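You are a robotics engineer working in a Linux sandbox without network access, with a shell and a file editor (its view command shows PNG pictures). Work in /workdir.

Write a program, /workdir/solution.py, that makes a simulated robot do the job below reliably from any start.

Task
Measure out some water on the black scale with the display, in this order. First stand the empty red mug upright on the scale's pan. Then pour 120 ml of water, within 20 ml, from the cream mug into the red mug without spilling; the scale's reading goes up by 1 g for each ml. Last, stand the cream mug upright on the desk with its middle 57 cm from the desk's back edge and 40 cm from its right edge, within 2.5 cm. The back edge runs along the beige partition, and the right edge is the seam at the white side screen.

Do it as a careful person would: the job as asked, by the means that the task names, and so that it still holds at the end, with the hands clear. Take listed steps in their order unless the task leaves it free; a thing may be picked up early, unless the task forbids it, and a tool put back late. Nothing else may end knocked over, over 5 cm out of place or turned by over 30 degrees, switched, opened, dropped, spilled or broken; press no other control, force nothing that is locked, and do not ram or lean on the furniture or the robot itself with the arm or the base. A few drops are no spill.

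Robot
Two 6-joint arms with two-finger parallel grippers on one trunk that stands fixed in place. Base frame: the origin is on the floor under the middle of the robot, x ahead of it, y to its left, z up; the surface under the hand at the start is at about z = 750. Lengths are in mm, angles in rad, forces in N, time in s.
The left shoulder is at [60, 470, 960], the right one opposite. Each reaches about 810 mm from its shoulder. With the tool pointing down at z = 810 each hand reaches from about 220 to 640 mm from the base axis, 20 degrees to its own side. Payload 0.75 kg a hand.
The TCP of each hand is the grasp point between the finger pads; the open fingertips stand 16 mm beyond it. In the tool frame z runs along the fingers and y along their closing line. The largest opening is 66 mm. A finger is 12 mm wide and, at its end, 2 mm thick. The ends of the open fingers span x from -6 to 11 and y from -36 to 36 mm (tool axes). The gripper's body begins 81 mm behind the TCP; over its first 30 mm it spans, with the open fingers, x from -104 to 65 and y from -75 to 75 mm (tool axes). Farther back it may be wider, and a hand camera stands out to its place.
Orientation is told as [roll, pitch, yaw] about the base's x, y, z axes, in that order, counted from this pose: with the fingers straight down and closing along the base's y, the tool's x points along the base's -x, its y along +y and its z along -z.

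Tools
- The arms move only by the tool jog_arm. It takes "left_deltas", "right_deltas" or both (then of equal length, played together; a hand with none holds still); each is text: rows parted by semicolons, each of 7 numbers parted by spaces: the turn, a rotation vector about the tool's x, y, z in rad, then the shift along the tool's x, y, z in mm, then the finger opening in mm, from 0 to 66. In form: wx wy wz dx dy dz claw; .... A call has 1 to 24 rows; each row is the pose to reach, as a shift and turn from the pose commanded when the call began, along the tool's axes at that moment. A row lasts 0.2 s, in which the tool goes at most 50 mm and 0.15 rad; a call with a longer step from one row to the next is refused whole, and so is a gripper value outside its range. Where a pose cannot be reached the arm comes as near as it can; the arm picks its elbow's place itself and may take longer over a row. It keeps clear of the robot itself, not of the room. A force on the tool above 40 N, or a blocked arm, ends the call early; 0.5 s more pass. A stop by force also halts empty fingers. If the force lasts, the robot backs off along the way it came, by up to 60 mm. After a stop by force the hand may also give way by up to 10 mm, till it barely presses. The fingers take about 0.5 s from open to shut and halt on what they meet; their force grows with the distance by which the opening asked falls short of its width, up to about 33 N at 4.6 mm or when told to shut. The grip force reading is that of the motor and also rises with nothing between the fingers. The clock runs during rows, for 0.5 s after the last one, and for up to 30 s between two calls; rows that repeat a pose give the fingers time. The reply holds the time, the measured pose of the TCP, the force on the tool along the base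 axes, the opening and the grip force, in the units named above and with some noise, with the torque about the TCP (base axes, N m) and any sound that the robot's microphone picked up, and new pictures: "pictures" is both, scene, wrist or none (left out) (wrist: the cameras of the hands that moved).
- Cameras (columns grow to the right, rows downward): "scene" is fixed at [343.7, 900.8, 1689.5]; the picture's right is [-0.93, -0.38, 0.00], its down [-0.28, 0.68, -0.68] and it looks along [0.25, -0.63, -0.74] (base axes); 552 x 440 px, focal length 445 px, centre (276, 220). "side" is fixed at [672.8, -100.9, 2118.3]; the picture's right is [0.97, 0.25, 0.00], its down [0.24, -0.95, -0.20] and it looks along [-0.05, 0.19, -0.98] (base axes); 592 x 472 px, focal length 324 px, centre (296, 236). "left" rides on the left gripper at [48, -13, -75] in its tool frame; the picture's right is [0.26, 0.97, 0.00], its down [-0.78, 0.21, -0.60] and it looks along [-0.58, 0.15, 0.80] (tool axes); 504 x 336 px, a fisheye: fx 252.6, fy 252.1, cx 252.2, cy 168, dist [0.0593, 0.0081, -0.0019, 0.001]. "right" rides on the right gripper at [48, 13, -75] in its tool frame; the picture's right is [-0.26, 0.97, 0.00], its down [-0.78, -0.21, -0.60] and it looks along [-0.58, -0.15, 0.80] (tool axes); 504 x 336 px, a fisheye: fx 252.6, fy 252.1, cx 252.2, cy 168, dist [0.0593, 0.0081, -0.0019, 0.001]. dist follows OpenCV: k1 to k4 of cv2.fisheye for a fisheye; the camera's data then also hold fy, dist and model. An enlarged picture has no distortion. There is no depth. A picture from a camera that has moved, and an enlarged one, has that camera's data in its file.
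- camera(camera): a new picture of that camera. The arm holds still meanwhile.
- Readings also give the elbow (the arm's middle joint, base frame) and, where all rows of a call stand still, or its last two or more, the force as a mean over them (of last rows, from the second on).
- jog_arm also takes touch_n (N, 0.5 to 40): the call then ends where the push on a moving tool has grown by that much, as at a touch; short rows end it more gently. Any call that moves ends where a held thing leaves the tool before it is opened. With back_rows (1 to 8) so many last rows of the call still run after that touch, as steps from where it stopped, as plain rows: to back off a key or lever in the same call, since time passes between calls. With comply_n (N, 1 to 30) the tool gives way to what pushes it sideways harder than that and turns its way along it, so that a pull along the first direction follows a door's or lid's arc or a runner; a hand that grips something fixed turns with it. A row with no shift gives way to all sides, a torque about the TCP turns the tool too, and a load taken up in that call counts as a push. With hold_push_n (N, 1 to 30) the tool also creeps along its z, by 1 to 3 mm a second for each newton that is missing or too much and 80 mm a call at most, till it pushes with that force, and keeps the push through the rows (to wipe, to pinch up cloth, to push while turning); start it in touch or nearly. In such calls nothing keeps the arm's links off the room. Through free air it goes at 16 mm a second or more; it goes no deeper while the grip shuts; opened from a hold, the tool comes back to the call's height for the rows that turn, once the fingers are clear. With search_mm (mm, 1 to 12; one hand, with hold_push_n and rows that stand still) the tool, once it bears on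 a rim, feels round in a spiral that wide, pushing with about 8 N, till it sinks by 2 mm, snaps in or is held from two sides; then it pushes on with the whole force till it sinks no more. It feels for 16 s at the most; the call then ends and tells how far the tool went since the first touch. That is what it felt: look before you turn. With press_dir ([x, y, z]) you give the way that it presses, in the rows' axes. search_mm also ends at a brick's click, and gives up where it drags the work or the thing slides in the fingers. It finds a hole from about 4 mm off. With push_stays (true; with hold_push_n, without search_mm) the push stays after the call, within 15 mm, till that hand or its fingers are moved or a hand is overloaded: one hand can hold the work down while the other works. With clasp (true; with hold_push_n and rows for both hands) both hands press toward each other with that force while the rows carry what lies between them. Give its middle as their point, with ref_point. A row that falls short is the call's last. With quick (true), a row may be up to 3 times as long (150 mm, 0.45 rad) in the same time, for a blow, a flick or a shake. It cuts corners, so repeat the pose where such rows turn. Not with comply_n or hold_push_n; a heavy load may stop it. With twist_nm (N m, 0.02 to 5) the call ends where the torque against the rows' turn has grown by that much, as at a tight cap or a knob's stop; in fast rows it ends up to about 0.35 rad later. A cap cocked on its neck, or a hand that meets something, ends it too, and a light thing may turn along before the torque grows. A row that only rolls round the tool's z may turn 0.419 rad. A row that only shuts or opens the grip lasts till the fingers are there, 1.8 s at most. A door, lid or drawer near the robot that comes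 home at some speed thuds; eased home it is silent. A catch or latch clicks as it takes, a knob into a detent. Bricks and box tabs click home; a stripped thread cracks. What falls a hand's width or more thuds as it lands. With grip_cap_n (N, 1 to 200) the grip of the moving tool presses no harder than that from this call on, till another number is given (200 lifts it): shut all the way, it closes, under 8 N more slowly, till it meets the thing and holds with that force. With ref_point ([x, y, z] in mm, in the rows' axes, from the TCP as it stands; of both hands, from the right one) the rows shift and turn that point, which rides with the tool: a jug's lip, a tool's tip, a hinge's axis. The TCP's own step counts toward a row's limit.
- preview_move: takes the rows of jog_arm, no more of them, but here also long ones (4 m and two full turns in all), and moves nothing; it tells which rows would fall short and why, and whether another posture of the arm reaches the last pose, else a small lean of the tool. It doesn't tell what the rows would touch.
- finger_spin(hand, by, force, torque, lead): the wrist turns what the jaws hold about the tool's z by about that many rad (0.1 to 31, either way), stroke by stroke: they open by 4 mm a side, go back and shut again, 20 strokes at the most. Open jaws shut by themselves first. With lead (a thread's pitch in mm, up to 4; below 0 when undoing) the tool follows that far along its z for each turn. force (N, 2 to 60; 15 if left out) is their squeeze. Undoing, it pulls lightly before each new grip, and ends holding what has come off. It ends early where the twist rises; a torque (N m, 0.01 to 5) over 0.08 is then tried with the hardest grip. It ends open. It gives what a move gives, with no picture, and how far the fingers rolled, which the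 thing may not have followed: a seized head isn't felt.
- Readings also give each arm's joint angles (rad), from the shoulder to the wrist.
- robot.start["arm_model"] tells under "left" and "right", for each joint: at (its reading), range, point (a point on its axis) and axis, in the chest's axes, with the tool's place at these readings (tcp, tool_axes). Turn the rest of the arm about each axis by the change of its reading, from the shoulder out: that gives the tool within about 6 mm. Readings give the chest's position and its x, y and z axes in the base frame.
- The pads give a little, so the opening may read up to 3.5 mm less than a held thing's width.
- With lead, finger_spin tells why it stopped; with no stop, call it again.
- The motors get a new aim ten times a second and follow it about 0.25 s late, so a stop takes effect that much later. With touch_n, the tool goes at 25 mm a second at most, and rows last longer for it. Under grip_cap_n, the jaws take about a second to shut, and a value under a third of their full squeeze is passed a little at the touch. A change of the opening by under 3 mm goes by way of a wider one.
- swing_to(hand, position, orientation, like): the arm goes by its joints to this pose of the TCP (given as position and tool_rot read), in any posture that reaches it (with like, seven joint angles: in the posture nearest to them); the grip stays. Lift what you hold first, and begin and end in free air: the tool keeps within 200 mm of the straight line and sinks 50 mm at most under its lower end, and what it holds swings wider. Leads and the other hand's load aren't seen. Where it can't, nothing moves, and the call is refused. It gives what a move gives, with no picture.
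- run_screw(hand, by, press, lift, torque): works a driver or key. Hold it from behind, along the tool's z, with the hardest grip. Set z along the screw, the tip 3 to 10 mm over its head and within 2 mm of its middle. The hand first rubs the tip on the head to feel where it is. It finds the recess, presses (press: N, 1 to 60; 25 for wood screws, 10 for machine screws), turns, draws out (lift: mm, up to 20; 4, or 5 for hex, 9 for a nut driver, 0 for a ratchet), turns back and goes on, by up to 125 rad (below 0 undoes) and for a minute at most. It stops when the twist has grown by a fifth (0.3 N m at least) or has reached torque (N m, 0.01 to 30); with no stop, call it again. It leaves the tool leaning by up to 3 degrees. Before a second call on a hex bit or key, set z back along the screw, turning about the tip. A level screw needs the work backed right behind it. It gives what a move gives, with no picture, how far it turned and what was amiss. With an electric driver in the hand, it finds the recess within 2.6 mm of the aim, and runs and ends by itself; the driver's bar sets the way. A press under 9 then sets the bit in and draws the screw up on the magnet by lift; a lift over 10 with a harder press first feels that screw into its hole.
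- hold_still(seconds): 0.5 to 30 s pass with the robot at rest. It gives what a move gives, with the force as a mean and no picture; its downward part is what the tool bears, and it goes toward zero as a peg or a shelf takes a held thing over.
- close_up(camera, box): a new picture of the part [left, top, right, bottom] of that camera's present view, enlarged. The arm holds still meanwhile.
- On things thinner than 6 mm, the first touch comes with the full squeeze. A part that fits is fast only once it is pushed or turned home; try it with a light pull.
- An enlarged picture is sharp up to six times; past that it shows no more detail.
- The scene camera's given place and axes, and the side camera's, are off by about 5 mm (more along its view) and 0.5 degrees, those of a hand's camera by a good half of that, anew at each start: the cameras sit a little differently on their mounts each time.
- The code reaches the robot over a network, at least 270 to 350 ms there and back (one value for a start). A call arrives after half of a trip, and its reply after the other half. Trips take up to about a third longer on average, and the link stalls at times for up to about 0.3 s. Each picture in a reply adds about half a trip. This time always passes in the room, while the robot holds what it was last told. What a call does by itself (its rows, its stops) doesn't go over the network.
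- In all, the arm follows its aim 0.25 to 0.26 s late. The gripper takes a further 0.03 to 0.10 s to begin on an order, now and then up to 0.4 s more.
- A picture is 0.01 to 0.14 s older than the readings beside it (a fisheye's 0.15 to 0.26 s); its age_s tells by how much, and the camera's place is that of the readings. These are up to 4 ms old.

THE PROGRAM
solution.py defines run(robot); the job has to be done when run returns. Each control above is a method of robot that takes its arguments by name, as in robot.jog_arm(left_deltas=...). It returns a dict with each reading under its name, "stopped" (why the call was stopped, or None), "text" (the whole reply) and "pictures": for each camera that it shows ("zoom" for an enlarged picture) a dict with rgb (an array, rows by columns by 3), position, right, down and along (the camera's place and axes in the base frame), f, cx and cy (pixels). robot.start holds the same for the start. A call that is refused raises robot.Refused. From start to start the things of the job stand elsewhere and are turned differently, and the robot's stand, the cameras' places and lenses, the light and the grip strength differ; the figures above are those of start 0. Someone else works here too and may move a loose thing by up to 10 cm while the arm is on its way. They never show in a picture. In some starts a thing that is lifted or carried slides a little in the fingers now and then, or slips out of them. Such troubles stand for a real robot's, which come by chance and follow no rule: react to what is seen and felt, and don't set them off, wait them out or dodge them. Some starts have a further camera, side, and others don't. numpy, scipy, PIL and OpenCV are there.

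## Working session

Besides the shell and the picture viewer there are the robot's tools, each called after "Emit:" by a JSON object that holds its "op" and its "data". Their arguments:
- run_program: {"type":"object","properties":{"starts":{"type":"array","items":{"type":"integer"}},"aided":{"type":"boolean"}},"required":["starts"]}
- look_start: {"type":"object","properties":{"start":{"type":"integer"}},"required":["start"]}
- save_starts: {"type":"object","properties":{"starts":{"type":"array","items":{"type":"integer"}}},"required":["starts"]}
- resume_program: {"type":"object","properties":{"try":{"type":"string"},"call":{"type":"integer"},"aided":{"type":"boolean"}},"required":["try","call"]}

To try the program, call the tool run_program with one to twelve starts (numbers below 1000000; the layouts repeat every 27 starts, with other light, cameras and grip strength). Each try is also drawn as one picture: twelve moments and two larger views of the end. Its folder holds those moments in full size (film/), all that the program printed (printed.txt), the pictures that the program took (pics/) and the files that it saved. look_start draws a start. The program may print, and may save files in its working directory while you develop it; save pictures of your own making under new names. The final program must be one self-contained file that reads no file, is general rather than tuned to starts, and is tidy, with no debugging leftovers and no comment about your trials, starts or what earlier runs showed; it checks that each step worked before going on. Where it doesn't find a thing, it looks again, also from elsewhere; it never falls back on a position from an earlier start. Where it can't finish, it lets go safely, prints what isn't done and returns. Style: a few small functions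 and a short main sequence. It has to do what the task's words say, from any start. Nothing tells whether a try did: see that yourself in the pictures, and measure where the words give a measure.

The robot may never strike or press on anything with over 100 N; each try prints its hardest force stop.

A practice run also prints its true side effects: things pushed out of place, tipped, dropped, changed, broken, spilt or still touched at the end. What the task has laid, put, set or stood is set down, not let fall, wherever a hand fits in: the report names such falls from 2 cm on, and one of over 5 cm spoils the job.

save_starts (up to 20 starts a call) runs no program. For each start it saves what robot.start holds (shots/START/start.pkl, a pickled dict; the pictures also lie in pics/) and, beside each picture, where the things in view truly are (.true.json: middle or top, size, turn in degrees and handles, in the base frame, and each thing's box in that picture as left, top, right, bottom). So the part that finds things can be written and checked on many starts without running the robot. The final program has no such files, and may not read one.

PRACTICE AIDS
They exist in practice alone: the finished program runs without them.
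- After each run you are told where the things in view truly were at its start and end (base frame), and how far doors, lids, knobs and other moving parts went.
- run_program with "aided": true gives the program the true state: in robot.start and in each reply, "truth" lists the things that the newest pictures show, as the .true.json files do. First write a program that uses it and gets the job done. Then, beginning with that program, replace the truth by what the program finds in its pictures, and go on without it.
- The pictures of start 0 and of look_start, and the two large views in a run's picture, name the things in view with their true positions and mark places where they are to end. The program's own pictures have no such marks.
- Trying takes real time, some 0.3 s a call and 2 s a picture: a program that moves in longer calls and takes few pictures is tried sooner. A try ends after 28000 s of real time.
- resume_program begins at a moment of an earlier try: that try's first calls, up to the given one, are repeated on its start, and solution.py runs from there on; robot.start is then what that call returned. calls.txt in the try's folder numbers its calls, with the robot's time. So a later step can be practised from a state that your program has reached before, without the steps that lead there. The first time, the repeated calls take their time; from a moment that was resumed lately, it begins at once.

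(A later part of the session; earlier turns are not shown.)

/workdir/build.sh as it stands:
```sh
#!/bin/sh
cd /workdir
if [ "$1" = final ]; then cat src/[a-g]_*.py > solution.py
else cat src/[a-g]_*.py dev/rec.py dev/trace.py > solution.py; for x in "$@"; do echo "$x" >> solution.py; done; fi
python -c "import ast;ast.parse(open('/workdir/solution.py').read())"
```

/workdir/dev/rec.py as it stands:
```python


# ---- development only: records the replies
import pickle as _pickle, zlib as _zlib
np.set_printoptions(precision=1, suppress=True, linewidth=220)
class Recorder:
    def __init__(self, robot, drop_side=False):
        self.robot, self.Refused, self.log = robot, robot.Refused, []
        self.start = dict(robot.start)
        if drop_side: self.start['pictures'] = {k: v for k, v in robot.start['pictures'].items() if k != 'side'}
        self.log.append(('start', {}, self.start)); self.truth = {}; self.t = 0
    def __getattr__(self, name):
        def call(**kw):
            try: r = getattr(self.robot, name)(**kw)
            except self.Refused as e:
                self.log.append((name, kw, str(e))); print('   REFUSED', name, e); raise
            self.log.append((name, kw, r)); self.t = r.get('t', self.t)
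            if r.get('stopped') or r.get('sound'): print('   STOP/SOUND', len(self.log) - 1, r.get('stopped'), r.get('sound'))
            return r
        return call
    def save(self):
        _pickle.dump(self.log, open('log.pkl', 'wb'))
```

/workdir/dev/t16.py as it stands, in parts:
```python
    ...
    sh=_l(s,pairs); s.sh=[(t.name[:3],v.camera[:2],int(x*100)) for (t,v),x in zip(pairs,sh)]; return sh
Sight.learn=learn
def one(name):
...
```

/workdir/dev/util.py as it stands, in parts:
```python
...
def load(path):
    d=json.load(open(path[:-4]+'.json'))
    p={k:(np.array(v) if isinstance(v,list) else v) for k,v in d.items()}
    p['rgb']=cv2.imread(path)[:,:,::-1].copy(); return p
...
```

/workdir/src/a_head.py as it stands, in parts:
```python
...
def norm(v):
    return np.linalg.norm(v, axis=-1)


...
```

```bash
cd /workdir/dev; cat > moved.py <<'E'
import sys,glob,pickle,numpy as np
for d in sorted(sum((glob.glob(f'/workdir/runs/{a}_start*') for a in sys.argv[1:]),[])):
    try: log=pickle.load(open(d+'/log.pkl','rb'))
    except Exception: continue
    first={}; out=[]
    held=False
    for i,(n,k,r) in enumerate(log):
        if not isinstance(r,dict): continue
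        for t in r.get('truth') or []:
            p=np.array(t.get('centre',t.get('top')))
            if t['name'] in('post scale pan','eraser','usb stick'):
                first.setdefault(t['name'],p)
                if np.linalg.norm(p-first[t['name']])>4: out.append((i,t['name'],(p-first[t['name']]).round())); first[t['name']]=p
            if t['name']=='mug' and t['tilt']==0 and abs(p[2]-797)<1.5:
                L=first.setdefault('mugs',[])
                if all(np.linalg.norm(p-q)>4 for q in L): L.append(p); out.append((i,p[:2].round().tolist()))
    print(d.split('/')[-1],*out)
E
python moved.py 026 029 030
```

```text
026_start1 (0, [425.0, 11.0]) (0, [528.0, -158.0]) (102, [384.0, -49.0]) (191, [366.0, -57.0]) (291, [493.0, -62.0])
026_start16 (0, [401.0, 30.0]) (0, [489.0, -209.0]) (45, [461.0, -3.0]) (109, [356.0, -69.0]) (186, [489.0, -61.0])
026_start2 (0, [382.0, 31.0]) (0, [513.0, -187.0]) (104, [357.0, -67.0]) (207, [491.0, -58.0])
026_start22 (0, [301.0, 84.0]) (0, [551.0, 53.0]) (166, [377.0, 147.0])
026_start27 (0, [470.0, 107.0]) (0, [545.0, -117.0]) (106, [428.0, -1.0]) (188, [559.0, 10.0])
026_start6 (0, [337.0, 93.0]) (0, [493.0, 11.0]) (46, [407.0, 99.0]) (173, [388.0, 147.0])
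029_start10 (0, [284.0, 124.0]) (0, [472.0, 69.0]) (160, [336.0, 145.0])
029_start12 (0, [310.0, 188.0]) (0, [484.0, -30.0]) (175, [438.0, 146.0])
029_start13 (0, [288.0, 122.0]) (0, [484.0, 94.0]) (160, [388.0, 144.0])
029_start15 (0, [240.0, 142.0]) (0, [504.0, 97.0]) (46, [327.0, 107.0]) (167, [331.0, 194.0])
029_start17 (0, [234.0, 147.0]) (0, [471.0, 47.0]) (158, [335.0, 144.0])
029_start3 (0, [224.0, 181.0]) (0, [334.0, 101.0]) (53, [234.0, 181.0]) (141, [336.0, 111.0]) (258, [334.0, 195.0])
029_start7 (0, [344.0, 138.0]) (0, [482.0, 38.0]) (159, [329.0, 143.0])
029_start8 (0, [268.0, 150.0]) (0, [451.0, 67.0]) (164, [385.0, 146.0])
030_start11 (0, [215.0, 95.0]) (0, [374.0, 57.0]) (46, [276.0, 56.0]) (60, [268.0, 55.0]) (99, [369.0, 57.0]) (171, [336.0, 148.0])
030_start14 (0, [250.0, 180.0]) (0, [472.0, 94.0]) (46, [330.0, 227.0]) (153, [328.0, 196.0])
030_start18 (0, [236.0, 184.0]) (0, [466.0, 14.0]) (139, [342.0, 194.0])
030_start19 (0, [269.0, 107.0]) (0, [523.0, -13.0]) (168, [391.0, 144.0])
030_start20 (0, [326.0, 110.0]) (0, [439.0, 63.0]) (53, [317.0, 112.0]) (158, [332.0, 144.0])
030_start21 (0, [297.0, 143.0]) (0, [503.0, 4.0]) (53, [292.0, 143.0]) (165, [387.0, 146.0])
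030_start23 (0, [278.0, 142.0]) (0, [466.0, 47.0]) (46, [355.0, 140.0]) (60, [360.0, 137.0]) (165, [389.0, 144.0])
030_start4 (0, [327.0, 119.0]) (0, [480.0, 1.0]) (298, [431.0, 144.0])
030_start5 (0, [296.0, 177.0]) (0, [344.0, 32.0]) (100, [340.0, 31.0]) (187, [330.0, 144.0])
030_start9 (0, [377.0, -2.0]) (0, [431.0, -127.0]) (101, [370.0, -47.0]) (188, [486.0, -61.0])
```

```bash
cd /workdir/dev; sed -i 's/^Sight.learn=learn/Sight.learn=learn; Sight.sh=[]/' t16.py; export OMP_NUM_THREADS=1; python t16.py noside; python t16.py; for r in 029_start3 030_start20; do sed -n '/TAKE red/,+3p' ../runs/$r/trace.txt | cut -c1-250; grep -B1 'TAKE red' ../runs/$r/trace.txt | head -1 | cut -c1-250; sed -n '48,56p' ../runs/$r/calls.txt | cut -c1-150; done
```

```text
red 6 029_start17 98 [('le', 27), ('ri', 60)]
red 5 029_start17 119 [('sc', 43), ('ri', 55)]
sca 255 0.8 [1.8 3.6] unseen 31
red 206 3.1 [4. 5.] unseen 16
cre 49 2.2 [3.5 4.5] unseen 3
sca 255 0.5 [0.9 1.4] unseen 5
red 206 2.2 [3.  3.7] unseen 5
cre 49 2.6 [3.4 4.5] unseen 0
[ 50 t=   89] TAKE red left [250.4 232.1 822.9] lean 0 facing -5 grip-handle -146
[ 51 t=   92] settle left [250.4 232.1 864.9] [-0.6  0.6 -0.7] [0.3 0.2 0.3] elbow 2.22 M 0.5
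[ 54 t=   99] lifted [-0.6  1.1 35.4] M 0.59
[ 58 t=  102] look sc si le | scale lescsi [7 3 0]| red mug silesc [ 3  3 -1] h-7 tilt 1.0/0 hold r36 bite20 lean1 roll0 gap 4.6 raw 20| cream mug scsi [8 2 1] h5 | play l [-0.   0.  -0.1 -0.2  0.5 -0.1]
[ 50 t=   89] look sc si le | scale lescsi [7 3 0]| red mug lescsi [6 1 0] h4| cream mug sisc [8 2 1] h5 | play l [-0.   0.  -0.  -0.3  0.1  0.1]
48 87.8 s close_up
49 89.3 s hold_still
50 89.7 s camera
51 92.4 s jog_arm
52 94.9 s jog_arm
53 96.8 s jog_arm
54 99.4 s jog_arm
55 99.8 s close_up
56 100.3 s close_up
[ 50 t=   88] TAKE red left [290.6  73.7 823. ] lean 0 facing -55 grip-handle 156
[ 51 t=   92] settle left [290.6  73.7 865. ] [ 0.2  1.  -0.4] [ 0.2 -0.   0.1] elbow 1.56 M 0.81
[ 54 t=   98] lifted [-1.2  0.5 35.1] M 0.95
[ 58 t=  101] look sc si le | scale scsi [0 4 0]| red mug silesc [ 3  4 -1] h-9 tilt 1.7/1 hold r34 bite19 lean1 roll-1 gap 3.6 raw 18| cream mug sisc [0 3 0] h-0 | play l [ 0.   0.1  0.   0.6  0.5 -0.1]
[ 50 t=   88] look sc si le | scale scsi [0 4 0]| red mug silesc [1 5 1] h-1| cream mug sisc [0 3 0] h-0 | play l [0.  0.1 0.1 0.4 0.1 0. ]
48 86.9 s close_up
49 88.4 s hold_still
50 88.7 s camera
51 91.5 s jog_arm
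52 94.0 s jog_arm
53 95.8 s jog_arm
54 98.4 s jog_arm
55 98.7 s close_up
56 99.2 s close_up
```

```bash
cd /workdir; ./build.sh; cp -r src old/src8
```

```text
(no output)
```

Emit:
{"op": "run_program", "data": {"starts": [4,54,55,56,70,63,76,60,78,79,80,66], "aided": true}}

```text
start 4: the program ran to its end; ended at 305 s after 170 calls; force stops 0; side effects: none; picture: runs/031_start4/film.png
truly, at the start (base frame, mm): mug middle [327.0, 119.0, 797.0], turned -136.0 degrees; post scale pan top [537.0, 320.0, 768.0], turned -90.0 degrees; mug middle [480.0, 1.0, 797.0], turned -90.0 degrees; spare desk top [610.0, 360.0, 750.0], turned -90.0 degrees; usb stick middle [340.0, -20.0, 754.0], turned -50.0 degrees; post scale tare button middle [433.0, 265.0, 769.0], slid to -0.0 (shut 0.0, open 2.0); post scale middle [519.0, 320.0, 759.0], turned -90.0 degrees; eraser middle [549.0, -40.0, 756.0], turned -90.0 degrees
truly, at the end (base frame, mm): mug middle [522.0, 318.0, 815.0], turned 179.0 degrees; post scale pan top [537.0, 320.0, 768.0], turned -90.0 degrees; mug middle [430.0, 145.0, 797.0], turned -100.0 degrees; spare desk top [610.0, 360.0, 750.0], turned -90.0 degrees; microfibre cloth middle [401.0, 679.0, 753.0], its own corners [[223.0, 833.0, 743.0], [248.0, 511.0, 754.0], [570.0, 531.0, 753.0], [544.0, 853.0, 755.0]], 100% lying open; post scale tare button middle [433.0, 265.0, 769.0], slid to -0.0 (shut 0.0, open 2.0)
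truly, parts that move: post scale tare button slides from 0 (shut) to 2 (open) mm: -0 at the start, -0 to -0 on the way, -0 at the end
The scale shows 133 ml in the red mug.

start 54: the program ran to its end; ended at 361 s after 196 calls; force stops 0; side effects: none; picture: runs/031_start54/film.png
truly, at the start (base frame, mm): mug middle [470.0, 107.0, 797.0], turned -16.0 degrees; post scale pan top [672.0, 134.0, 768.0], turned -135.0 degrees; mug middle [545.0, -117.0, 797.0], turned -135.0 degrees; spare desk top [827.0, 35.0, 750.0], turned -135.0 degrees; usb stick middle [368.0, -42.0, 754.0], turned -95.0 degrees; eraser middle [426.0, -129.0, 756.0], turned -135.0 degrees; post scale tare button middle [559.0, 169.0, 769.0], slid to -0.0 (shut 0.0, open 2.0)
truly, at the end (base frame, mm): mug middle [674.0, 152.0, 815.0], turned 35.0 degrees; post scale pan top [672.0, 134.0, 768.0], turned -135.0 degrees; mug middle [561.0, 8.0, 797.0], turned -71.0 degrees; spare desk top [827.0, 35.0, 750.0], turned -135.0 degrees; front right aerial middle [229.0, -719.0, 820.0], turned to -16.2 degrees (shut 0.0, open -75.0); router power plug middle [368.0, -618.0, 777.0], turned -144.0 degrees; sticky note middle [358.0, -689.0, 814.0], turned -133.0 degrees; network plug middle [286.0, -669.0, 779.0], turned -144.0 degrees; front left aerial middle [450.0, -585.0, 799.0], turned to 63.7 degrees (shut 0.0, open 75.0); wi-fi button middle [309.0, -726.0, 814.0], slid to -0.0 (shut 0.0, open 2.0); pairing button middle [286.0, -742.0, 814.0], slid to -0.0 (shut 0.0, open 2.0); left aerial middle [452.0, -684.0, 835.0], turned to -11.8 degrees (shut 0.0, open -75.0); rear left aerial middle [485.0, -706.0, 824.0], turned to -0.4 degrees (shut 0.0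, open 75.0); right aerial middle [262.0, -811.0, 824.0], turned to -5.1 degrees (shut 0.0, open -75.0); wireless router middle [374.0, -747.0, 782.0], turned -144.0 degrees
truly, parts that move: post scale tare button slides from 0 (shut) to 2 (open) mm: -0 at the start, -0 to -0 on the way, -0 at the end; front right aerial turns from 0 (shut) to -75 (open) degrees: -16.2 at the start, -16.2 to -16.2 on the way, -16.2 at the end; front left aerial turns from 0 (shut) to 75 (open) degrees: 63.7 at the start, 63.7 to 63.7 on the way, 63.7 at the end; left aerial turns from 0 (shut) to -75 (open) degrees: -11.8 at the start, -11.8 to -11.8 on the way, -11.8 at the end; rear left aerial turns from 0 (shut) to 75 (open) degrees: -0.4 at the start, -0.4 to -0.4 on the way, -0.4 at the end; right aerial turns from 0 (shut) to -75 (open) degrees: -5.1 at the start, -5.1 to -5.1 on the way, -5.1 at the end; wi-fi button slides from 0 (shut) to 2 (open) mm: -0 at the start, -0 to -0 on the way, -0 at the end; pairing button slides from 0 (shut) to 2 (open) mm: -0 at the start, -0 to -0 on the way, -0 at the end
The scale shows 109 ml in the red mug.

start 55: the program ran to its end; ended at 421 s after 239 calls; force stops 0; side effects: none; picture: runs/031_start55/film.png
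truly, at the start (base frame, mm): mug middle [425.0, 11.0, 797.0], turned 39.0 degrees; post scale pan top [592.0, 73.0, 768.0], turned -135.0 degrees; mug middle [528.0, -158.0, 797.0], turned -135.0 degrees; spare desk top [757.0, -35.0, 750.0], turned -135.0 degrees; eraser middle [346.0, -190.0, 756.0], turned -135.0 degrees; usb stick middle [297.0, -113.0, 754.0], turned -95.0 degrees; post scale tare button middle [479.0, 107.0, 769.0], slid to -0.0 (shut 0.0, open 2.0); post scale middle [579.0, 86.0, 759.0], turned -135.0 degrees; memo sheet middle [594.0, -410.0, 750.0], its own corners [[559.0, -287.0, 750.0], [466.0, -402.0, 750.0], [629.0, -534.0, 751.0], [722.0, -419.0, 751.0]], 100% lying open
truly, at the end (base frame, mm): mug middle [590.0, 98.0, 815.0], turned 80.0 degrees; post scale pan top [592.0, 73.0, 768.0], turned -135.0 degrees; mug middle [494.0, -59.0, 797.0], turned -51.0 degrees; spare desk top [757.0, -35.0, 750.0], turned -135.0 degrees; front left aerial middle [379.0, -656.0, 799.0], turned to 63.7 degrees (shut 0.0, open 75.0); router power plug middle [298.0, -689.0, 777.0], turned -144.0 degrees; sticky note middle [287.0, -760.0, 814.0], turned -133.0 degrees; left aerial middle [382.0, -755.0, 835.0], turned to -11.8 degrees (shut 0.0, open -75.0); network plug middle [216.0, -740.0, 779.0], turned -144.0 degrees; front right aerial middle [158.0, -789.0, 820.0], turned to -16.2 degrees (shut 0.0, open -75.0); wi-fi button middle [238.0, -796.0, 814.0], slid to -0.0 (shut 0.0, open 2.0); rear left aerial middle [414.0, -777.0, 824.0], turned to -0.4 degrees (shut 0.0, open 75.0); pairing button middle [216.0, -813.0, 814.0], slid to -0.0 (shut 0.0, open 2.0)
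truly, parts that move: post scale tare button slides from 0 (shut) to 2 (open) mm: -0 at the start, -0 to -0 on the way, -0 at the end; front left aerial turns from 0 (shut) to 75 (open) degrees: 63.7 at the start, 63.7 to 63.7 on the way, 63.7 at the end; router power button slides from 0 (shut) to 2 (open) mm: -0 at the start, -0 to -0 on the way, -0 at the end; left aerial turns from 0 (shut) to -75 (open) degrees: -11.8 at the start, -11.8 to -11.8 on the way, -11.8 at the end; wi-fi button slides from 0 (shut) to 2 (open) mm: -0 at the start, -0 to -0 on the way, -0 at the end; front right aerial turns from 0 (shut) to -75 (open) degrees: -16.2 at the start, -16.2 to -16.2 on the way, -16.2 at the end; rear left aerial turns from 0 (shut) to 75 (open) degrees: -0.4 at the start, -0.4 to -0.4 on the way, -0.4 at the end; pairing button slides from 0 (shut) to 2 (open) mm: -0 at the start, -0 to -0 on the way, -0 at the end
Trying again, since the left hand cannot set the cream mug down at [493. -49. 749.].
The scale shows 122 ml in the red mug.

start 56: the program ran to its end; ended at 452 s after 244 calls; force stops 0; side effects: none; picture: runs/031_start56/film.png
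truly, at the start (base frame, mm): mug middle [382.0, 31.0, 797.0], turned 73.0 degrees; post scale pan top [612.0, 53.0, 768.0], turned -135.0 degrees; mug middle [513.0, -187.0, 797.0], turned -135.0 degrees; spare desk top [757.0, -35.0, 750.0], turned -135.0 degrees; post scale tare button middle [499.0, 88.0, 769.0], slid to -0.0 (shut 0.0, open 2.0); usb stick middle [297.0, -113.0, 754.0], turned -95.0 degrees; eraser middle [366.0, -210.0, 756.0], turned -135.0 degrees; post scale middle [599.0, 66.0, 759.0], turned -135.0 degrees
truly, at the end (base frame, mm): mug middle [606.0, 78.0, 815.0], turned 70.0 degrees; post scale pan top [612.0, 53.0, 768.0], turned -135.0 degrees; mug middle [485.0, -62.0, 797.0], turned -94.0 degrees; spare desk top [757.0, -35.0, 750.0], turned -135.0 degrees; front left aerial middle [379.0, -656.0, 799.0], turned to 63.7 degrees (shut 0.0, open 75.0); router power plug middle [298.0, -689.0, 777.0], turned -144.0 degrees; sticky note middle [287.0, -760.0, 814.0], turned -133.0 degrees; left aerial middle [382.0, -755.0, 835.0], turned to -11.8 degrees (shut 0.0, open -75.0); network plug middle [216.0, -740.0, 779.0], turned -144.0 degrees; eraser middle [366.0, -210.0, 756.0], turned -135.0 degrees; front right aerial middle [158.0, -789.0, 820.0], turned to -16.2 degrees (shut 0.0, open -75.0); wi-fi button middle [238.0, -796.0, 814.0], slid to -0.0 (shut 0.0, open 2.0); rear left aerial middle [414.0, -777.0, 824.0], turned to -0.4 degrees (shut 0.0, open 75.0)
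truly, parts that move: post scale tare button slides from 0 (shut) to 2 (open) mm: -0 at the start, -0 to -0 on the way, -0 at the end; front left aerial turns from 0 (shut) to 75 (open) degrees: 63.7 at the start, 63.7 to 63.7 on the way, 63.7 at the end; left aerial turns from 0 (shut) to -75 (open) degrees: -11.8 at the start, -11.8 to -11.8 on the way, -11.8 at the end; front right aerial turns from 0 (shut) to -75 (open) degrees: -16.2 at the start, -16.2 to -16.2 on the way, -16.2 at the end; rear left aerial turns from 0 (shut) to 75 (open) degrees: -0.4 at the start, -0.4 to -0.4 on the way, -0.4 at the end; wi-fi button slides from 0 (shut) to 2 (open) mm: -0 at the start, -0 to -0 on the way, -0 at the end
Trying again, since the red mug is sliding out of the fingers.
Trying again, since the left hand cannot set the red mug down at [599.  68. 767.].
The scale shows 109 ml in the red mug.

start 70: the program ran to its end; ended at 349 s after 188 calls; force stops 0; side effects: none; picture: runs/031_start70/film.png
truly, at the start (base frame, mm): mug middle [401.0, 30.0, 797.0], turned -62.0 degrees; post scale pan top [611.0, 54.0, 768.0], turned -135.0 degrees; mug middle [489.0, -209.0, 797.0], turned -135.0 degrees; spare desk top [757.0, -35.0, 750.0], turned -135.0 degrees; usb stick middle [297.0, -113.0, 754.0], turned -95.0 degrees; eraser middle [365.0, -209.0, 756.0], turned -135.0 degrees; post scale tare button middle [499.0, 88.0, 769.0], slid to -0.0 (shut 0.0, open 2.0); post scale middle [598.0, 66.0, 759.0], turned -135.0 degrees
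truly, at the end (base frame, mm): mug middle [610.0, 70.0, 815.0], turned 7.0 degrees; post scale pan top [611.0, 54.0, 768.0], turned -135.0 degrees; mug middle [485.0, -58.0, 797.0], turned -99.0 degrees; spare desk top [757.0, -35.0, 750.0], turned -135.0 degrees; front left aerial middle [379.0, -656.0, 799.0], turned to 63.7 degrees (shut 0.0, open 75.0); router power plug middle [298.0, -689.0, 777.0], turned -144.0 degrees; sticky note middle [287.0, -760.0, 814.0], turned -133.0 degrees; left aerial middle [382.0, -755.0, 835.0], turned to -11.8 degrees (shut 0.0, open -75.0); network plug middle [216.0, -740.0, 779.0], turned -144.0 degrees; front right aerial middle [158.0, -789.0, 820.0], turned to -16.2 degrees (shut 0.0, open -75.0); wi-fi button middle [238.0, -796.0, 814.0], slid to -0.0 (shut 0.0, open 2.0); pairing button middle [216.0, -813.0, 814.0], slid to -0.0 (shut 0.0, open 2.0); rear left aerial middle [414.0, -777.0, 824.0], turned to -0.4 degrees (shut 0.0, open 75.0); eraser middle [365.0, -209.0, 756.0], turned -135.0 degrees
truly, parts that move: post scale tare button slides from 0 (shut) to 2 (open) mm: -0 at the start, -0 to -0 on the way, -0 at the end; front left aerial turns from 0 (shut) to 75 (open) degrees: 63.7 at the start, 63.7 to 63.7 on the way, 63.7 at the end; router power button slides from 0 (shut) to 2 (open) mm: -0 at the start, -0 to -0 on the way, -0 at the end; left aerial turns from 0 (shut) to -75 (open) degrees: -11.8 at the start, -11.8 to -11.8 on the way, -11.8 at the end; front right aerial turns from 0 (shut) to -75 (open) degrees: -16.2 at the start, -16.2 to -16.2 on the way, -16.2 at the end; rear left aerial turns from 0 (shut) to 75 (open) degrees: -0.4 at the start, -0.4 to -0.4 on the way, -0.4 at the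 end; wi-fi button slides from 0 (shut) to 2 (open) mm: -0 at the start, -0 to -0 on the way, -0 at the end; pairing button slides from 0 (shut) to 2 (open) mm: -0 at the start, -0 to -0 on the way, -0 at the end
The scale shows 108 ml in the red mug.

start 63: the program ran to its end; ended at 347 s after 188 calls; force stops 0; side effects: none; picture: runs/031_start63/film.png
truly, at the start (base frame, mm): mug middle [377.0, -2.0, 797.0], turned 163.0 degrees; post scale pan top [600.0, 64.0, 768.0], turned -135.0 degrees; mug middle [431.0, -127.0, 797.0], turned -135.0 degrees; spare desk top [757.0, -35.0, 750.0], turned -135.0 degrees; eraser middle [354.0, -199.0, 756.0], turned -135.0 degrees; usb stick middle [297.0, -113.0, 754.0], turned -95.0 degrees; post scale tare button middle [488.0, 99.0, 769.0], slid to -0.0 (shut 0.0, open 2.0); post scale middle [588.0, 77.0, 759.0], turned -135.0 degrees
truly, at the end (base frame, mm): mug middle [567.0, 83.0, 815.0], turned 166.0 degrees; post scale pan top [600.0, 64.0, 768.0], turned -135.0 degrees; mug middle [487.0, -66.0, 797.0], turned -73.0 degrees; spare desk top [757.0, -35.0, 750.0], turned -135.0 degrees; front left aerial middle [379.0, -656.0, 799.0], turned to 63.7 degrees (shut 0.0, open 75.0); router power plug middle [298.0, -689.0, 777.0], turned -144.0 degrees; sticky note middle [287.0, -760.0, 814.0], turned -133.0 degrees; left aerial middle [382.0, -755.0, 835.0], turned to -11.8 degrees (shut 0.0, open -75.0); network plug middle [216.0, -740.0, 779.0], turned -144.0 degrees; wi-fi button middle [238.0, -796.0, 814.0], slid to -0.0 (shut 0.0, open 2.0); front right aerial middle [158.0, -789.0, 820.0], turned to -16.2 degrees (shut 0.0, open -75.0); rear left aerial middle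 [414.0, -777.0, 824.0], turned to -0.4 degrees (shut 0.0, open 75.0); pairing button middle [216.0, -813.0, 814.0], slid to -0.0 (shut 0.0, open 2.0)
truly, parts that move: post scale tare button slides from 0 (shut) to 2 (open) mm: -0 at the start, -0 to -0 on the way, -0 at the end; front left aerial turns from 0 (shut) to 75 (open) degrees: 63.7 at the start, 63.7 to 63.7 on the way, 63.7 at the end; router power button slides from 0 (shut) to 2 (open) mm: -0 at the start, -0 to -0 on the way, -0 at the end; left aerial turns from 0 (shut) to -75 (open) degrees: -11.8 at the start, -11.8 to -11.8 on the way, -11.8 at the end; wi-fi button slides from 0 (shut) to 2 (open) mm: -0 at the start, -0 to -0 on the way, -0 at the end; front right aerial turns from 0 (shut) to -75 (open) degrees: -16.2 at the start, -16.2 to -16.2 on the way, -16.2 at the end; rear left aerial turns from 0 (shut) to 75 (open) degrees: -0.4 at the start, -0.4 to -0.4 on the way, -0.4 at the end; pairing button slides from 0 (shut) to 2 (open) mm: -0 at the start, -0 to -0 on the way, -0 at the end
The scale shows 110 ml in the red mug.

start 76: the program ran to its end; ended at 322 s after 188 calls; force stops 0; side effects: none; picture: runs/031_start76/film.png
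truly, at the start (base frame, mm): mug middle [301.0, 84.0, 797.0], turned -11.0 degrees; post scale pan top [400.0, 320.0, 768.0], turned -90.0 degrees; mug middle [551.0, 53.0, 797.0], turned -90.0 degrees; spare desk top [560.0, 360.0, 750.0], turned -90.0 degrees; usb stick middle [290.0, -20.0, 754.0], turned -50.0 degrees; eraser middle [412.0, -40.0, 756.0], turned -90.0 degrees; post scale tare button middle [296.0, 265.0, 769.0], slid to -0.0 (shut 0.0, open 2.0); post scale middle [382.0, 320.0, 759.0], turned -90.0 degrees
truly, at the end (base frame, mm): mug middle [417.0, 325.0, 815.0], turned 21.0 degrees; post scale pan top [400.0, 320.0, 768.0], turned -90.0 degrees; mug middle [386.0, 146.0, 797.0], turned -31.0 degrees; spare desk top [560.0, 360.0, 750.0], turned -90.0 degrees; post scale tare button middle [296.0, 265.0, 769.0], slid to -0.0 (shut 0.0, open 2.0); post scale middle [382.0, 320.0, 759.0], turned -90.0 degrees; microfibre cloth middle [351.0, 679.0, 753.0], its own corners [[174.0, 833.0, 743.0], [198.0, 511.0, 754.0], [520.0, 531.0, 753.0], [494.0, 853.0, 755.0]], 100% lying open; lid middle [550.0, 760.0, 960.0], turned -90.0 degrees
truly, parts that move: post scale tare button slides from 0 (shut) to 2 (open) mm: -0 at the start, -0 to -0 on the way, -0 at the end
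The scale shows 130 ml in the red mug.

start 60: the program ran to its end; ended at 296 s after 167 calls; force stops 0; side effects: none; picture: runs/031_start60/film.png
truly, at the start (base frame, mm): mug middle [337.0, 93.0, 797.0], turned 85.0 degrees; post scale pan top [415.0, 320.0, 768.0], turned -90.0 degrees; mug middle [493.0, 11.0, 797.0], turned -90.0 degrees; spare desk top [560.0, 360.0, 750.0], turned -90.0 degrees; usb stick middle [290.0, -20.0, 754.0], turned -50.0 degrees; eraser middle [427.0, -40.0, 756.0], turned -90.0 degrees; post scale middle [397.0, 320.0, 759.0], turned -90.0 degrees; post scale tare button middle [311.0, 265.0, 769.0], slid to -0.0 (shut 0.0, open 2.0)
truly, at the end (base frame, mm): mug middle [407.0, 335.0, 815.0], turned 124.0 degrees; post scale pan top [415.0, 320.0, 768.0], turned -90.0 degrees; mug middle [389.0, 147.0, 797.0], turned -36.0 degrees; spare desk top [560.0, 360.0, 750.0], turned -90.0 degrees; post scale tare button middle [311.0, 265.0, 769.0], slid to -0.0 (shut 0.0, open 2.0); post scale middle [397.0, 320.0, 759.0], turned -90.0 degrees; microfibre cloth middle [351.0, 679.0, 753.0], its own corners [[173.0, 833.0, 743.0], [198.0, 511.0, 754.0], [520.0, 531.0, 753.0], [494.0, 853.0, 755.0]], 100% lying open; lid middle [550.0, 760.0, 960.0], turned -90.0 degrees
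truly, parts that move: post scale tare button slides from 0 (shut) to 2 (open) mm: -0 at the start, -0 to -0 on the way, -0 at the end
The scale shows 123 ml in the red mug.

start 78: the program ran to its end; ended at 225 s after 139 calls; force stops 10, the hardest at 40 N; side effects: mug is still touched; picture: runs/031_start78/film.png
truly, at the start (base frame, mm): mug middle [280.0, 143.0, 797.0], turned -168.0 degrees; post scale pan top [436.0, 320.0, 768.0], turned -90.0 degrees; mug middle [363.0, 9.0, 797.0], turned -90.0 degrees; spare desk top [510.0, 360.0, 750.0], turned -90.0 degrees; front right aerial middle [620.0, -597.0, 820.0], turned to -16.2 degrees (shut 0.0, open -75.0); network plug middle [626.0, -521.0, 779.0], turned -99.0 degrees; router power plug middle [648.0, -427.0, 777.0], turned -99.0 degrees; sticky note middle [690.0, -484.0, 814.0], turned -88.0 degrees; post scale middle [418.0, 320.0, 759.0], turned -90.0 degrees; post scale tare button middle [332.0, 265.0, 769.0], slid to -0.0 (shut 0.0, open 2.0); front left aerial middle [682.0, -346.0, 799.0], turned to 63.7 degrees (shut 0.0, open 75.0); right aerial middle [708.0, -638.0, 824.0], turned to -5.1 degrees (shut 0.0, open -75.0); left aerial middle [753.0, -414.0, 835.0], turned to -11.8 degrees (shut 0.0, open -75.0); wireless router middle [742.0, -514.0, 782.0], turned -99.0 degrees; lid middle [500.0, 760.0, 960.0], turned -90.0 degrees
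truly, at the end (base frame, mm): mug middle [421.0, 326.0, 815.0], turned 162.0 degrees; post scale pan top [436.0, 320.0, 768.0], turned -90.0 degrees; mug middle [508.0, 140.0, 822.0], turned -76.0 degrees; spare desk top [510.0, 360.0, 750.0], turned -90.0 degrees; post scale middle [418.0, 320.0, 759.0], turned -90.0 degrees; delivery note middle [700.0, 300.0, 750.0], its own corners [[606.0, 388.0, 750.0], [586.0, 241.0, 750.0], [794.0, 212.0, 750.0], [814.0, 359.0, 750.0]], 100% lying open; post scale tare button middle [332.0, 265.0, 769.0], slid to -0.0 (shut 0.0, open 2.0); memo sheet middle [660.0, -20.0, 750.0], its own corners [[548.0, 43.0, 750.0], [563.0, -105.0, 750.0], [772.0, -83.0, 751.0], [757.0, 65.0, 751.0]], 100% lying open; eraser middle [448.0, -40.0, 756.0], turned -90.0 degrees; usb stick middle [240.0, -20.0, 754.0], turned -50.0 degrees; notebook middle [710.0, 560.0, 756.0], turned -90.0 degrees
truly, parts that move: front right aerial turns from 0 (shut) to -75 (open) degrees: -16.2 at the start, -16.2 to -16.2 on the way, -16.2 at the end; post scale tare button slides from 0 (shut) to 2 (open) mm: -0 at the start, -0 to -0 on the way, -0 at the end; front left aerial turns from 0 (shut) to 75 (open) degrees: 63.7 at the start, 63.7 to 63.7 on the way, 63.7 at the end; right aerial turns from 0 (shut) to -75 (open) degrees: -5.1 at the start, -5.1 to -5.1 on the way, -5.1 at the end; left aerial turns from 0 (shut) to -75 (open) degrees: -11.8 at the start, -11.8 to -11.8 on the way, -11.8 at the end
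is now the measured one None
Trying again, since the left arm was stopped: stopped in row 6 (left hand): the force on the tool passed its limit at 40 N (the readings are from after the stop); the commanded pose is now the measured one.
   STOP/SOUND 111 stopped in row 4 (left hand): the force on the tool passed its limit at 40 N (the readings are from after the stop); the commanded pose is now the measured one None
Not done, since the left arm was stopped: stopped in row 4 (left hand): the force on the tool passed its limit at 40 N (the readings are from after the stop); the commanded pose is now the measured one: pouring the water; standing the cream mug on its mark.
   STOP/SOUND 117 stopped in row 3 (left hand): the force on the tool passed its limit at 40 N (the readings are from after the stop); the commanded pose is now the measured one None
Trying again, since the left arm was stopped: stopped in row 3 (left hand): the force on the tool passed its limit at 40 N (the readings are from after the stop); the commanded pose is now the measured one.
   STOP/SOUND 122 stopped in row 3 (left hand): the force on the tool passed its limit at 40 N (the readings are from after the stop); the commanded pose is now the measured one None
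Trying again, since the left arm was stopped: stopped in row 3 (left hand): the force on the tool passed its limit at 40 N (the readings are from after the stop); the commanded pose is now the measured one.
   STOP/SOUND 127 stopped in row 5 (left hand): the force on the tool passed its limit at 40 N (the readings are from after the stop); the commanded pose is now the measured one None
Trying again, since the left arm was stopped: stopped in row 5 (left hand): the force on the tool passed its limit at 40 N (the readings are from after the stop); the commanded pose is now the measured one.
   STOP/SOUND 132 stopped in row 5 (left hand): the force on the tool passed its limit at 40 N (the readings are from after the stop); the commanded pose is now the measured one None
Trying again, since the left arm was stopped: stopped in row 5 (left hand): the force on the tool passed its limit at 40 N (the readings are from after the stop); the commanded pose is now the measured one.
   STOP/SOUND 138 stopped in row 3 (left hand): the force on the tool passed its limit at 40 N (the readings are from after the stop); the commanded pose is now the measured one None
The scale shows 0 ml in the red mug. That is not the amount that was asked for.

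start 79: the program ran to its end; ended at 266 s after 147 calls; force stops 0; side effects: none; picture: runs/031_start79/film.png
truly, at the start (base frame, mm): mug middle [234.0, 198.0, 797.0], turned -47.0 degrees; post scale pan top [447.0, 320.0, 768.0], turned -90.0 degrees; mug middle [406.0, 82.0, 797.0], turned -90.0 degrees; spare desk top [510.0, 360.0, 750.0], turned -90.0 degrees; front right aerial middle [620.0, -597.0, 820.0], turned to -16.2 degrees (shut 0.0, open -75.0); network plug middle [626.0, -521.0, 779.0], turned -99.0 degrees; router power plug middle [648.0, -427.0, 777.0], turned -99.0 degrees; sticky note middle [690.0, -484.0, 814.0], turned -88.0 degrees; front left aerial middle [682.0, -346.0, 799.0], turned to 63.7 degrees (shut 0.0, open 75.0); lid middle [500.0, 760.0, 960.0], turned -90.0 degrees; right aerial middle [708.0, -638.0, 824.0], turned to -5.1 degrees (shut 0.0, open -75.0); left aerial middle [753.0, -414.0, 835.0], turned to -11.8 degrees (shut 0.0, open -75.0); wireless router middle [742.0, -514.0, 782.0], turned -99.0 degrees; post scale middle [429.0, 320.0, 759.0], turned -90.0 degrees; post scale tare button middle [343.0, 265.0, 769.0], slid to -0.0 (shut 0.0, open 2.0)
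truly, at the end (base frame, mm): mug middle [464.0, 318.0, 815.0], turned -6.0 degrees; post scale pan top [447.0, 320.0, 768.0], turned -90.0 degrees; mug middle [338.0, 148.0, 797.0], turned -57.0 degrees; spare desk top [510.0, 360.0, 750.0], turned -90.0 degrees; post scale tare button middle [343.0, 265.0, 769.0], slid to -0.0 (shut 0.0, open 2.0); microfibre cloth middle [301.0, 679.0, 753.0], its own corners [[123.0, 833.0, 743.0], [148.0, 511.0, 754.0], [470.0, 531.0, 753.0], [444.0, 853.0, 755.0]], 100% lying open; lid middle [500.0, 760.0, 960.0], turned -90.0 degrees; post scale middle [429.0, 320.0, 759.0], turned -90.0 degrees
truly, parts that move: front right aerial turns from 0 (shut) to -75 (open) degrees: -16.2 at the start, -16.2 to -16.2 on the way, -16.2 at the end; front left aerial turns from 0 (shut) to 75 (open) degrees: 63.7 at the start, 63.7 to 63.7 on the way, 63.7 at the end; right aerial turns from 0 (shut) to -75 (open) degrees: -5.1 at the start, -5.1 to -5.1 on the way, -5.1 at the end; left aerial turns from 0 (shut) to -75 (open) degrees: -11.8 at the start, -11.8 to -11.8 on the way, -11.8 at the end; post scale tare button slides from 0 (shut) to 2 (open) mm: -0 at the start, -0 to -0 on the way, -0 at the end
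The scale shows 113 ml in the red mug.

start 80: the program ran to its end; ended at 275 s after 150 calls; force stops 0; side effects: none; picture: runs/031_start80/film.png
truly, at the start (base frame, mm): mug middle [271.0, 143.0, 797.0], turned -56.0 degrees; post scale pan top [398.0, 383.0, 768.0], turned -90.0 degrees; mug middle [480.0, 11.0, 797.0], turned -90.0 degrees; spare desk top [510.0, 360.0, 750.0], turned -90.0 degrees; usb stick middle [240.0, -20.0, 754.0], turned -50.0 degrees; eraser middle [410.0, 23.0, 756.0], turned -90.0 degrees; post scale middle [380.0, 383.0, 759.0], turned -90.0 degrees; post scale tare button middle [294.0, 328.0, 769.0], slid to -0.0 (shut 0.0, open 2.0); lid middle [500.0, 760.0, 960.0], turned -90.0 degrees; microfibre cloth middle [301.0, 679.0, 753.0], its own corners [[124.0, 833.0, 743.0], [148.0, 511.0, 754.0], [470.0, 531.0, 753.0], [444.0, 853.0, 755.0]], 100% lying open
truly, at the end (base frame, mm): mug middle [418.0, 385.0, 815.0], turned 10.0 degrees; post scale pan top [398.0, 383.0, 768.0], turned -90.0 degrees; mug middle [335.0, 143.0, 797.0], turned -48.0 degrees; spare desk top [510.0, 360.0, 750.0], turned -90.0 degrees; post scale tare button middle [294.0, 328.0, 769.0], slid to -0.0 (shut 0.0, open 2.0); post scale middle [380.0, 383.0, 759.0], turned -90.0 degrees; lid middle [500.0, 760.0, 960.0], turned -90.0 degrees; microfibre cloth middle [301.0, 679.0, 753.0], its own corners [[124.0, 833.0, 743.0], [148.0, 511.0, 754.0], [470.0, 531.0, 753.0], [444.0, 853.0, 755.0]], 100% lying open
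truly, parts that move: post scale tare button slides from 0 (shut) to 2 (open) mm: -0 at the start, -0 to -0 on the way, -0 at the end; front left aerial turns from 0 (shut) to 75 (open) degrees: 63.7 at the start, 63.7 to 63.7 on the way, 63.7 at the end
The scale shows 108 ml in the red mug.

start 66: the program ran to its end; ended at 269 s after 154 calls; force stops 0; side effects: none; picture: runs/031_start66/film.png
truly, at the start (base frame, mm): mug middle [310.0, 188.0, 797.0], turned 78.0 degrees; post scale pan top [547.0, 320.0, 768.0], turned -90.0 degrees; mug middle [484.0, -30.0, 797.0], turned -90.0 degrees; spare desk top [610.0, 360.0, 750.0], turned -90.0 degrees; usb stick middle [340.0, -20.0, 754.0], turned -50.0 degrees; eraser middle [559.0, -40.0, 756.0], turned -90.0 degrees; post scale tare button middle [443.0, 265.0, 769.0], slid to -0.0 (shut 0.0, open 2.0)
truly, at the end (base frame, mm): mug middle [554.0, 333.0, 815.0], turned 74.0 degrees; post scale pan top [547.0, 320.0, 768.0], turned -90.0 degrees; mug middle [437.0, 146.0, 797.0], turned -41.0 degrees; spare desk top [610.0, 360.0, 750.0], turned -90.0 degrees; microfibre cloth middle [401.0, 679.0, 753.0], its own corners [[223.0, 833.0, 743.0], [248.0, 511.0, 754.0], [570.0, 531.0, 753.0], [544.0, 853.0, 755.0]], 100% lying open; post scale tare button middle [443.0, 265.0, 769.0], slid to -0.0 (shut 0.0, open 2.0)
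truly, parts that move: post scale tare button slides from 0 (shut) to 2 (open) mm: -0 at the start, -0 to -0 on the way, -0 at the end
The scale shows 110 ml in the red mug.
```

```bash
cd /workdir/dev; python sum.py 031 | cut -c1-330; cut -c1-250 ../runs/031_start78/trace.txt | sed -n '/TAKE cream/,$p' | head -16; cat ft.py; python ft.py 031_start78 82 100 left
```

```text
031_start4 seam11.6 Rl15 Cl38 300 B67.0/64.9 387 B70.6/71.4 433 t=  305] goal [2. 4.] (bbox 5, axis 14)
031_start54 seam9.5 Rl45 Cr38 Cl45 300 B67.0/68.1 409 t=  361] goal [7. 3.] (bbox 11, axis 13)
031_start55 seam6.7 Rl38 Cr30 Cl45 300 B67.0/64.8 404 B67.6/68.2 422 [194 !!! Mishap the left hand cannot set the cream mug down at [493. -49. 749.] HIGH Cr30 t=  421] goal [7. 5.] (bbox 13, axis 12)
031_start56 seam4.2 Rl45 [ 59 !!! Mishap the red mug is sliding out of the fingers Rl45 [ 87 !!! Mishap the left hand cannot set the red mug down at [599.  68. 767.] Rl45 Cr15 Cl45 300 B67.0/66.8 409 t=  452] goal [4. 4.] (bbox 7, axis 14)
031_start60 seam11.5 Rl0 Cl30 300 B67.0/65.9 404 B68.7/68.6 423 t=  296] goal [1. 3.] (bbox 9, axis 10)
031_start63 seam4.8 Rl38 Cr15 Cl45 300 B67.0/67.3 410 t=  347] goal [ 3. -1.] (bbox 11, axis 8)
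031_start66 seam9.9 Rl0 Cl38 300 B67.0/66.9 410 t=  269] goal [-0.  2.] (bbox 8, axis 11)
031_start70 seam6.6 Rl45 Cr15 Cl45 300 B67.0/67.4 408 t=  348] goal [5. 8.] (bbox 4, axis 18)
031_start76 seam12.6 Rl0 Cl38 300 B67.0/67.2 407 B69.5/69.8 430 t=  321] goal [-2.  1.] (bbox 7, axis 12)
031_start78 seam10.4 Rl0 Cl15 [ 93 !!! Mishap the left arm was stopped: stopped in row 3 (left hand): the force on the tool p [ 96 !!! Mishap the left arm was stopped: stopped in row 4 (left hand): the force on the tool p [102 !!! Mishap the left arm was stopped: stopped in row 3 (left hand): the force on the tool p [107 !!! Mis
031_start79 seam15.0 Rl0 Cl0 300 B67.0/67.1 413 t=  266] goal [3. 6.] (bbox 8, axis 14)
031_start80 seam9.3 Rl0 Cl30 300 B67.0/67.7 408 t=  275] goal [-1.  0.] (bbox 9, axis 10)
[ 82 t=  144] TAKE cream left [407.6  39.2 822.5] lean 15 facing -70 grip-handle 106
[ 83 t=  147] settle left [407.6  39.2 864.5] [2.  0.5 0.7] [ 0.1 -0.1 -0.2] elbow 1.31 M 0.93
[ 86 t=  154] lifted [-0.5  2.4 32.8] M 1.23
[ 90 t=  157] look sc si le | scale scsi [10  6 -1]| red mug scsi [7 6 0] h3| cream mug scsile [ 6  4 -2] h-6 tilt 2.6/2 hold r39 bite21 lean-13 roll-0 gap 5.6 raw 19 | play l [ 0.1  0.1  0.3  0.   0.  -0.3]
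[ 90 t=  157] route [[373, 33, 787], [572, 150, 787], [537, 379, 787], [537, 379, 787]]
[ 93 t=  165] !!! Mishap the left arm was stopped: stopped in row 3 (left hand): the force on the tool passed its limit at 40 N (the readings are from after the stop); the commanded pose is now the measured one
[ 94 t=  167] route [[568, 157, 787], [371, 32, 787], [371, 32, 770]]
[ 96 t=  170] !!! Mishap the left arm was stopped: stopped in row 4 (left hand): the force on the tool passed its limit at 40 N (the readings are from after the stop); the commanded pose is now the measured one
[ 99 t=  171] look sc si | scale sisc [ 9  6 -1]| red mug scsi [8 8 0] h-2| cream mug scsi [8 3 0] h-6 tilt 1.9/2 hold r37 bite24 lean-13 roll-1 gap 5.6 raw 21
[ 99 t=  171] route [[560, 157, 787], [460, 132, 787], [460, 132, 770]]
[102 t=  178] !!! Mishap the left arm was stopped: stopped in row 3 (left hand): the force on the tool passed its limit at 40 N (the readings are from after the stop); the commanded pose is now the measured one
[105 t=  179] look sc si | scale sisc [ 9  6 -1]| red mug scsi [7 6 0] h3| cream mug scsi [8 3 0] h-6 tilt 2.2/4 hold r37 bite25 lean-12 roll-2 gap 5.6 raw 22
[105 t=  179] route [[552, 160, 787], [490, 72, 787], [490, 72, 770]]
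[107 t=  184] !!! Mishap the left arm was stopped: stopped in row 6 (left hand): the force on the tool passed its limit at 40 N (the readings are from after the stop); the commanded pose is now the measured one
[110 t=  186] look sc si | scale sisc [ 9  6 -1]| red mug scsi [7 6 0] h3| cream mug scsi [9 3 0] h-5 tilt 2.8/5 hold r36 bite24 lean-12 roll-1 gap 5.6 raw 21
[110 t=  186] route [[550, 161, 787], [490, 72, 787], [490, 72, 770]]
import sys,pickle,numpy as np
np.set_printoptions(precision=2,suppress=True,linewidth=220)
log=pickle.load(open(f'/workdir/runs/{sys.argv[1]}/log.pkl','rb'))
a,b=int(sys.argv[2]),int(sys.argv[3]); side=sys.argv[4]
for i,(n,kw,r) in enumerate(log):
    if a<=i<=b and isinstance(r,dict) and side+'_ft_force' in r:
        k=kw.get(side+'_deltas','')
        rows=k.split(';')
        print(i,n,len(rows) if k else '',np.array(r[side+'_position']),'F',np.array(r[side+'_ft_force']),'T',np.array(r[side+'_wrist_torque']),'q',np.array(r[side+'_joint angles']),r[side+'_opening'],'STOP' if r.get('stopped') else '')
        if len(sys.argv)>5 and k:
            for x in rows: print('      ',np.array(x.split(),float))
83 jog_arm 6 [402.8  43.7 869.7] F [ 4.8 -4.5 -0.1] T [ 0.13  0.14 -0.05] q [ 0.85  0.62  0.    1.31  0.13  1.   -0.46] 35.8 
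84 jog_arm 9 [401.9  42.7 827.6] F [-1.3  1.6 -1.3] T [ 0.   -0.08 -0.02] q [ 0.85  0.68  0.    1.35  0.14  0.9  -0.47] 35.8 
85 jog_arm 4 [401.7  42.8 827.8] F [-1.7  1.6  0. ] T [-0.27 -0.17 -0.05] q [ 0.85  0.68  0.    1.35  0.14  0.9  -0.47] 5.6 
86 jog_arm 9 [400.5  45.6 860.1] F [-6.6  8.  -7.2] T [ 0.13 -0.19 -0.04] q [ 0.85  0.63  0.    1.33  0.13  0.98 -0.46] 5.6 
89 hold_still  [400.8  45.2 860.9] F [-0.5  1.1 -5.3] T [ 0.29 -0.02 -0.06] q [ 0.85  0.63  0.    1.33  0.13  0.98 -0.46] 5.6 
91 jog_arm 18 [598.3 167.4 869.7] F [ 23.6 -10.2  -2.5] T [ 0.16  0.24 -0.11] q [ 0.46  0.97  0.    0.65  0.16  1.34 -0.58] 5.6 
92 jog_arm 18 [595.  172.5 859.3] F [-19.1  10.7  -6.2] T [ 0.09 -0.13  0.  ] q [ 0.46  0.97  0.    0.69  0.16  1.32 -0.59] 5.6 STOP
93 swing_to  [595.1 173.  859.1] F [13.  -6.3 -4.5] T [ 0.02 -0.02  0.02] q [ 0.46  0.97  0.    0.69  0.16  1.32 -0.59] 5.6 
94 jog_arm 4 [594.8 173.  859. ] F [11.3 -5.5 -4.4] T [ 0.02 -0.05 -0.01] q [ 0.46  0.97  0.    0.69  0.16  1.32 -0.59] 5.6 
95 jog_arm 18 [585.4 169.8 846.1] F [-25.6  13.3  -7.7] T [-0.16 -0.33  0.11] q [ 0.47  0.96  0.    0.75  0.16  1.3  -0.59] 5.6 STOP
96 swing_to  [585.3 171.3 845.9] F [ 6.5 -3.5 -5.9] T [0.07 0.07 0.  ] q [ 0.47  0.96  0.    0.75  0.15  1.3  -0.59] 5.6 
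97 jog_arm 4 [585.3 171.3 846. ] F [ 5.6 -3.2 -5.6] T [ 0.08  0.   -0.03] q [ 0.47  0.96  0.    0.75  0.15  1.3  -0.59] 5.6 
100 jog_arm 6 [584.3 172.3 857.1] F [ -6.1   3.1 -11.2] T [-0.04 -0.29  0.02] q [ 0.47  0.96  0.    0.7   0.15  1.36 -0.58] 5.6 
```

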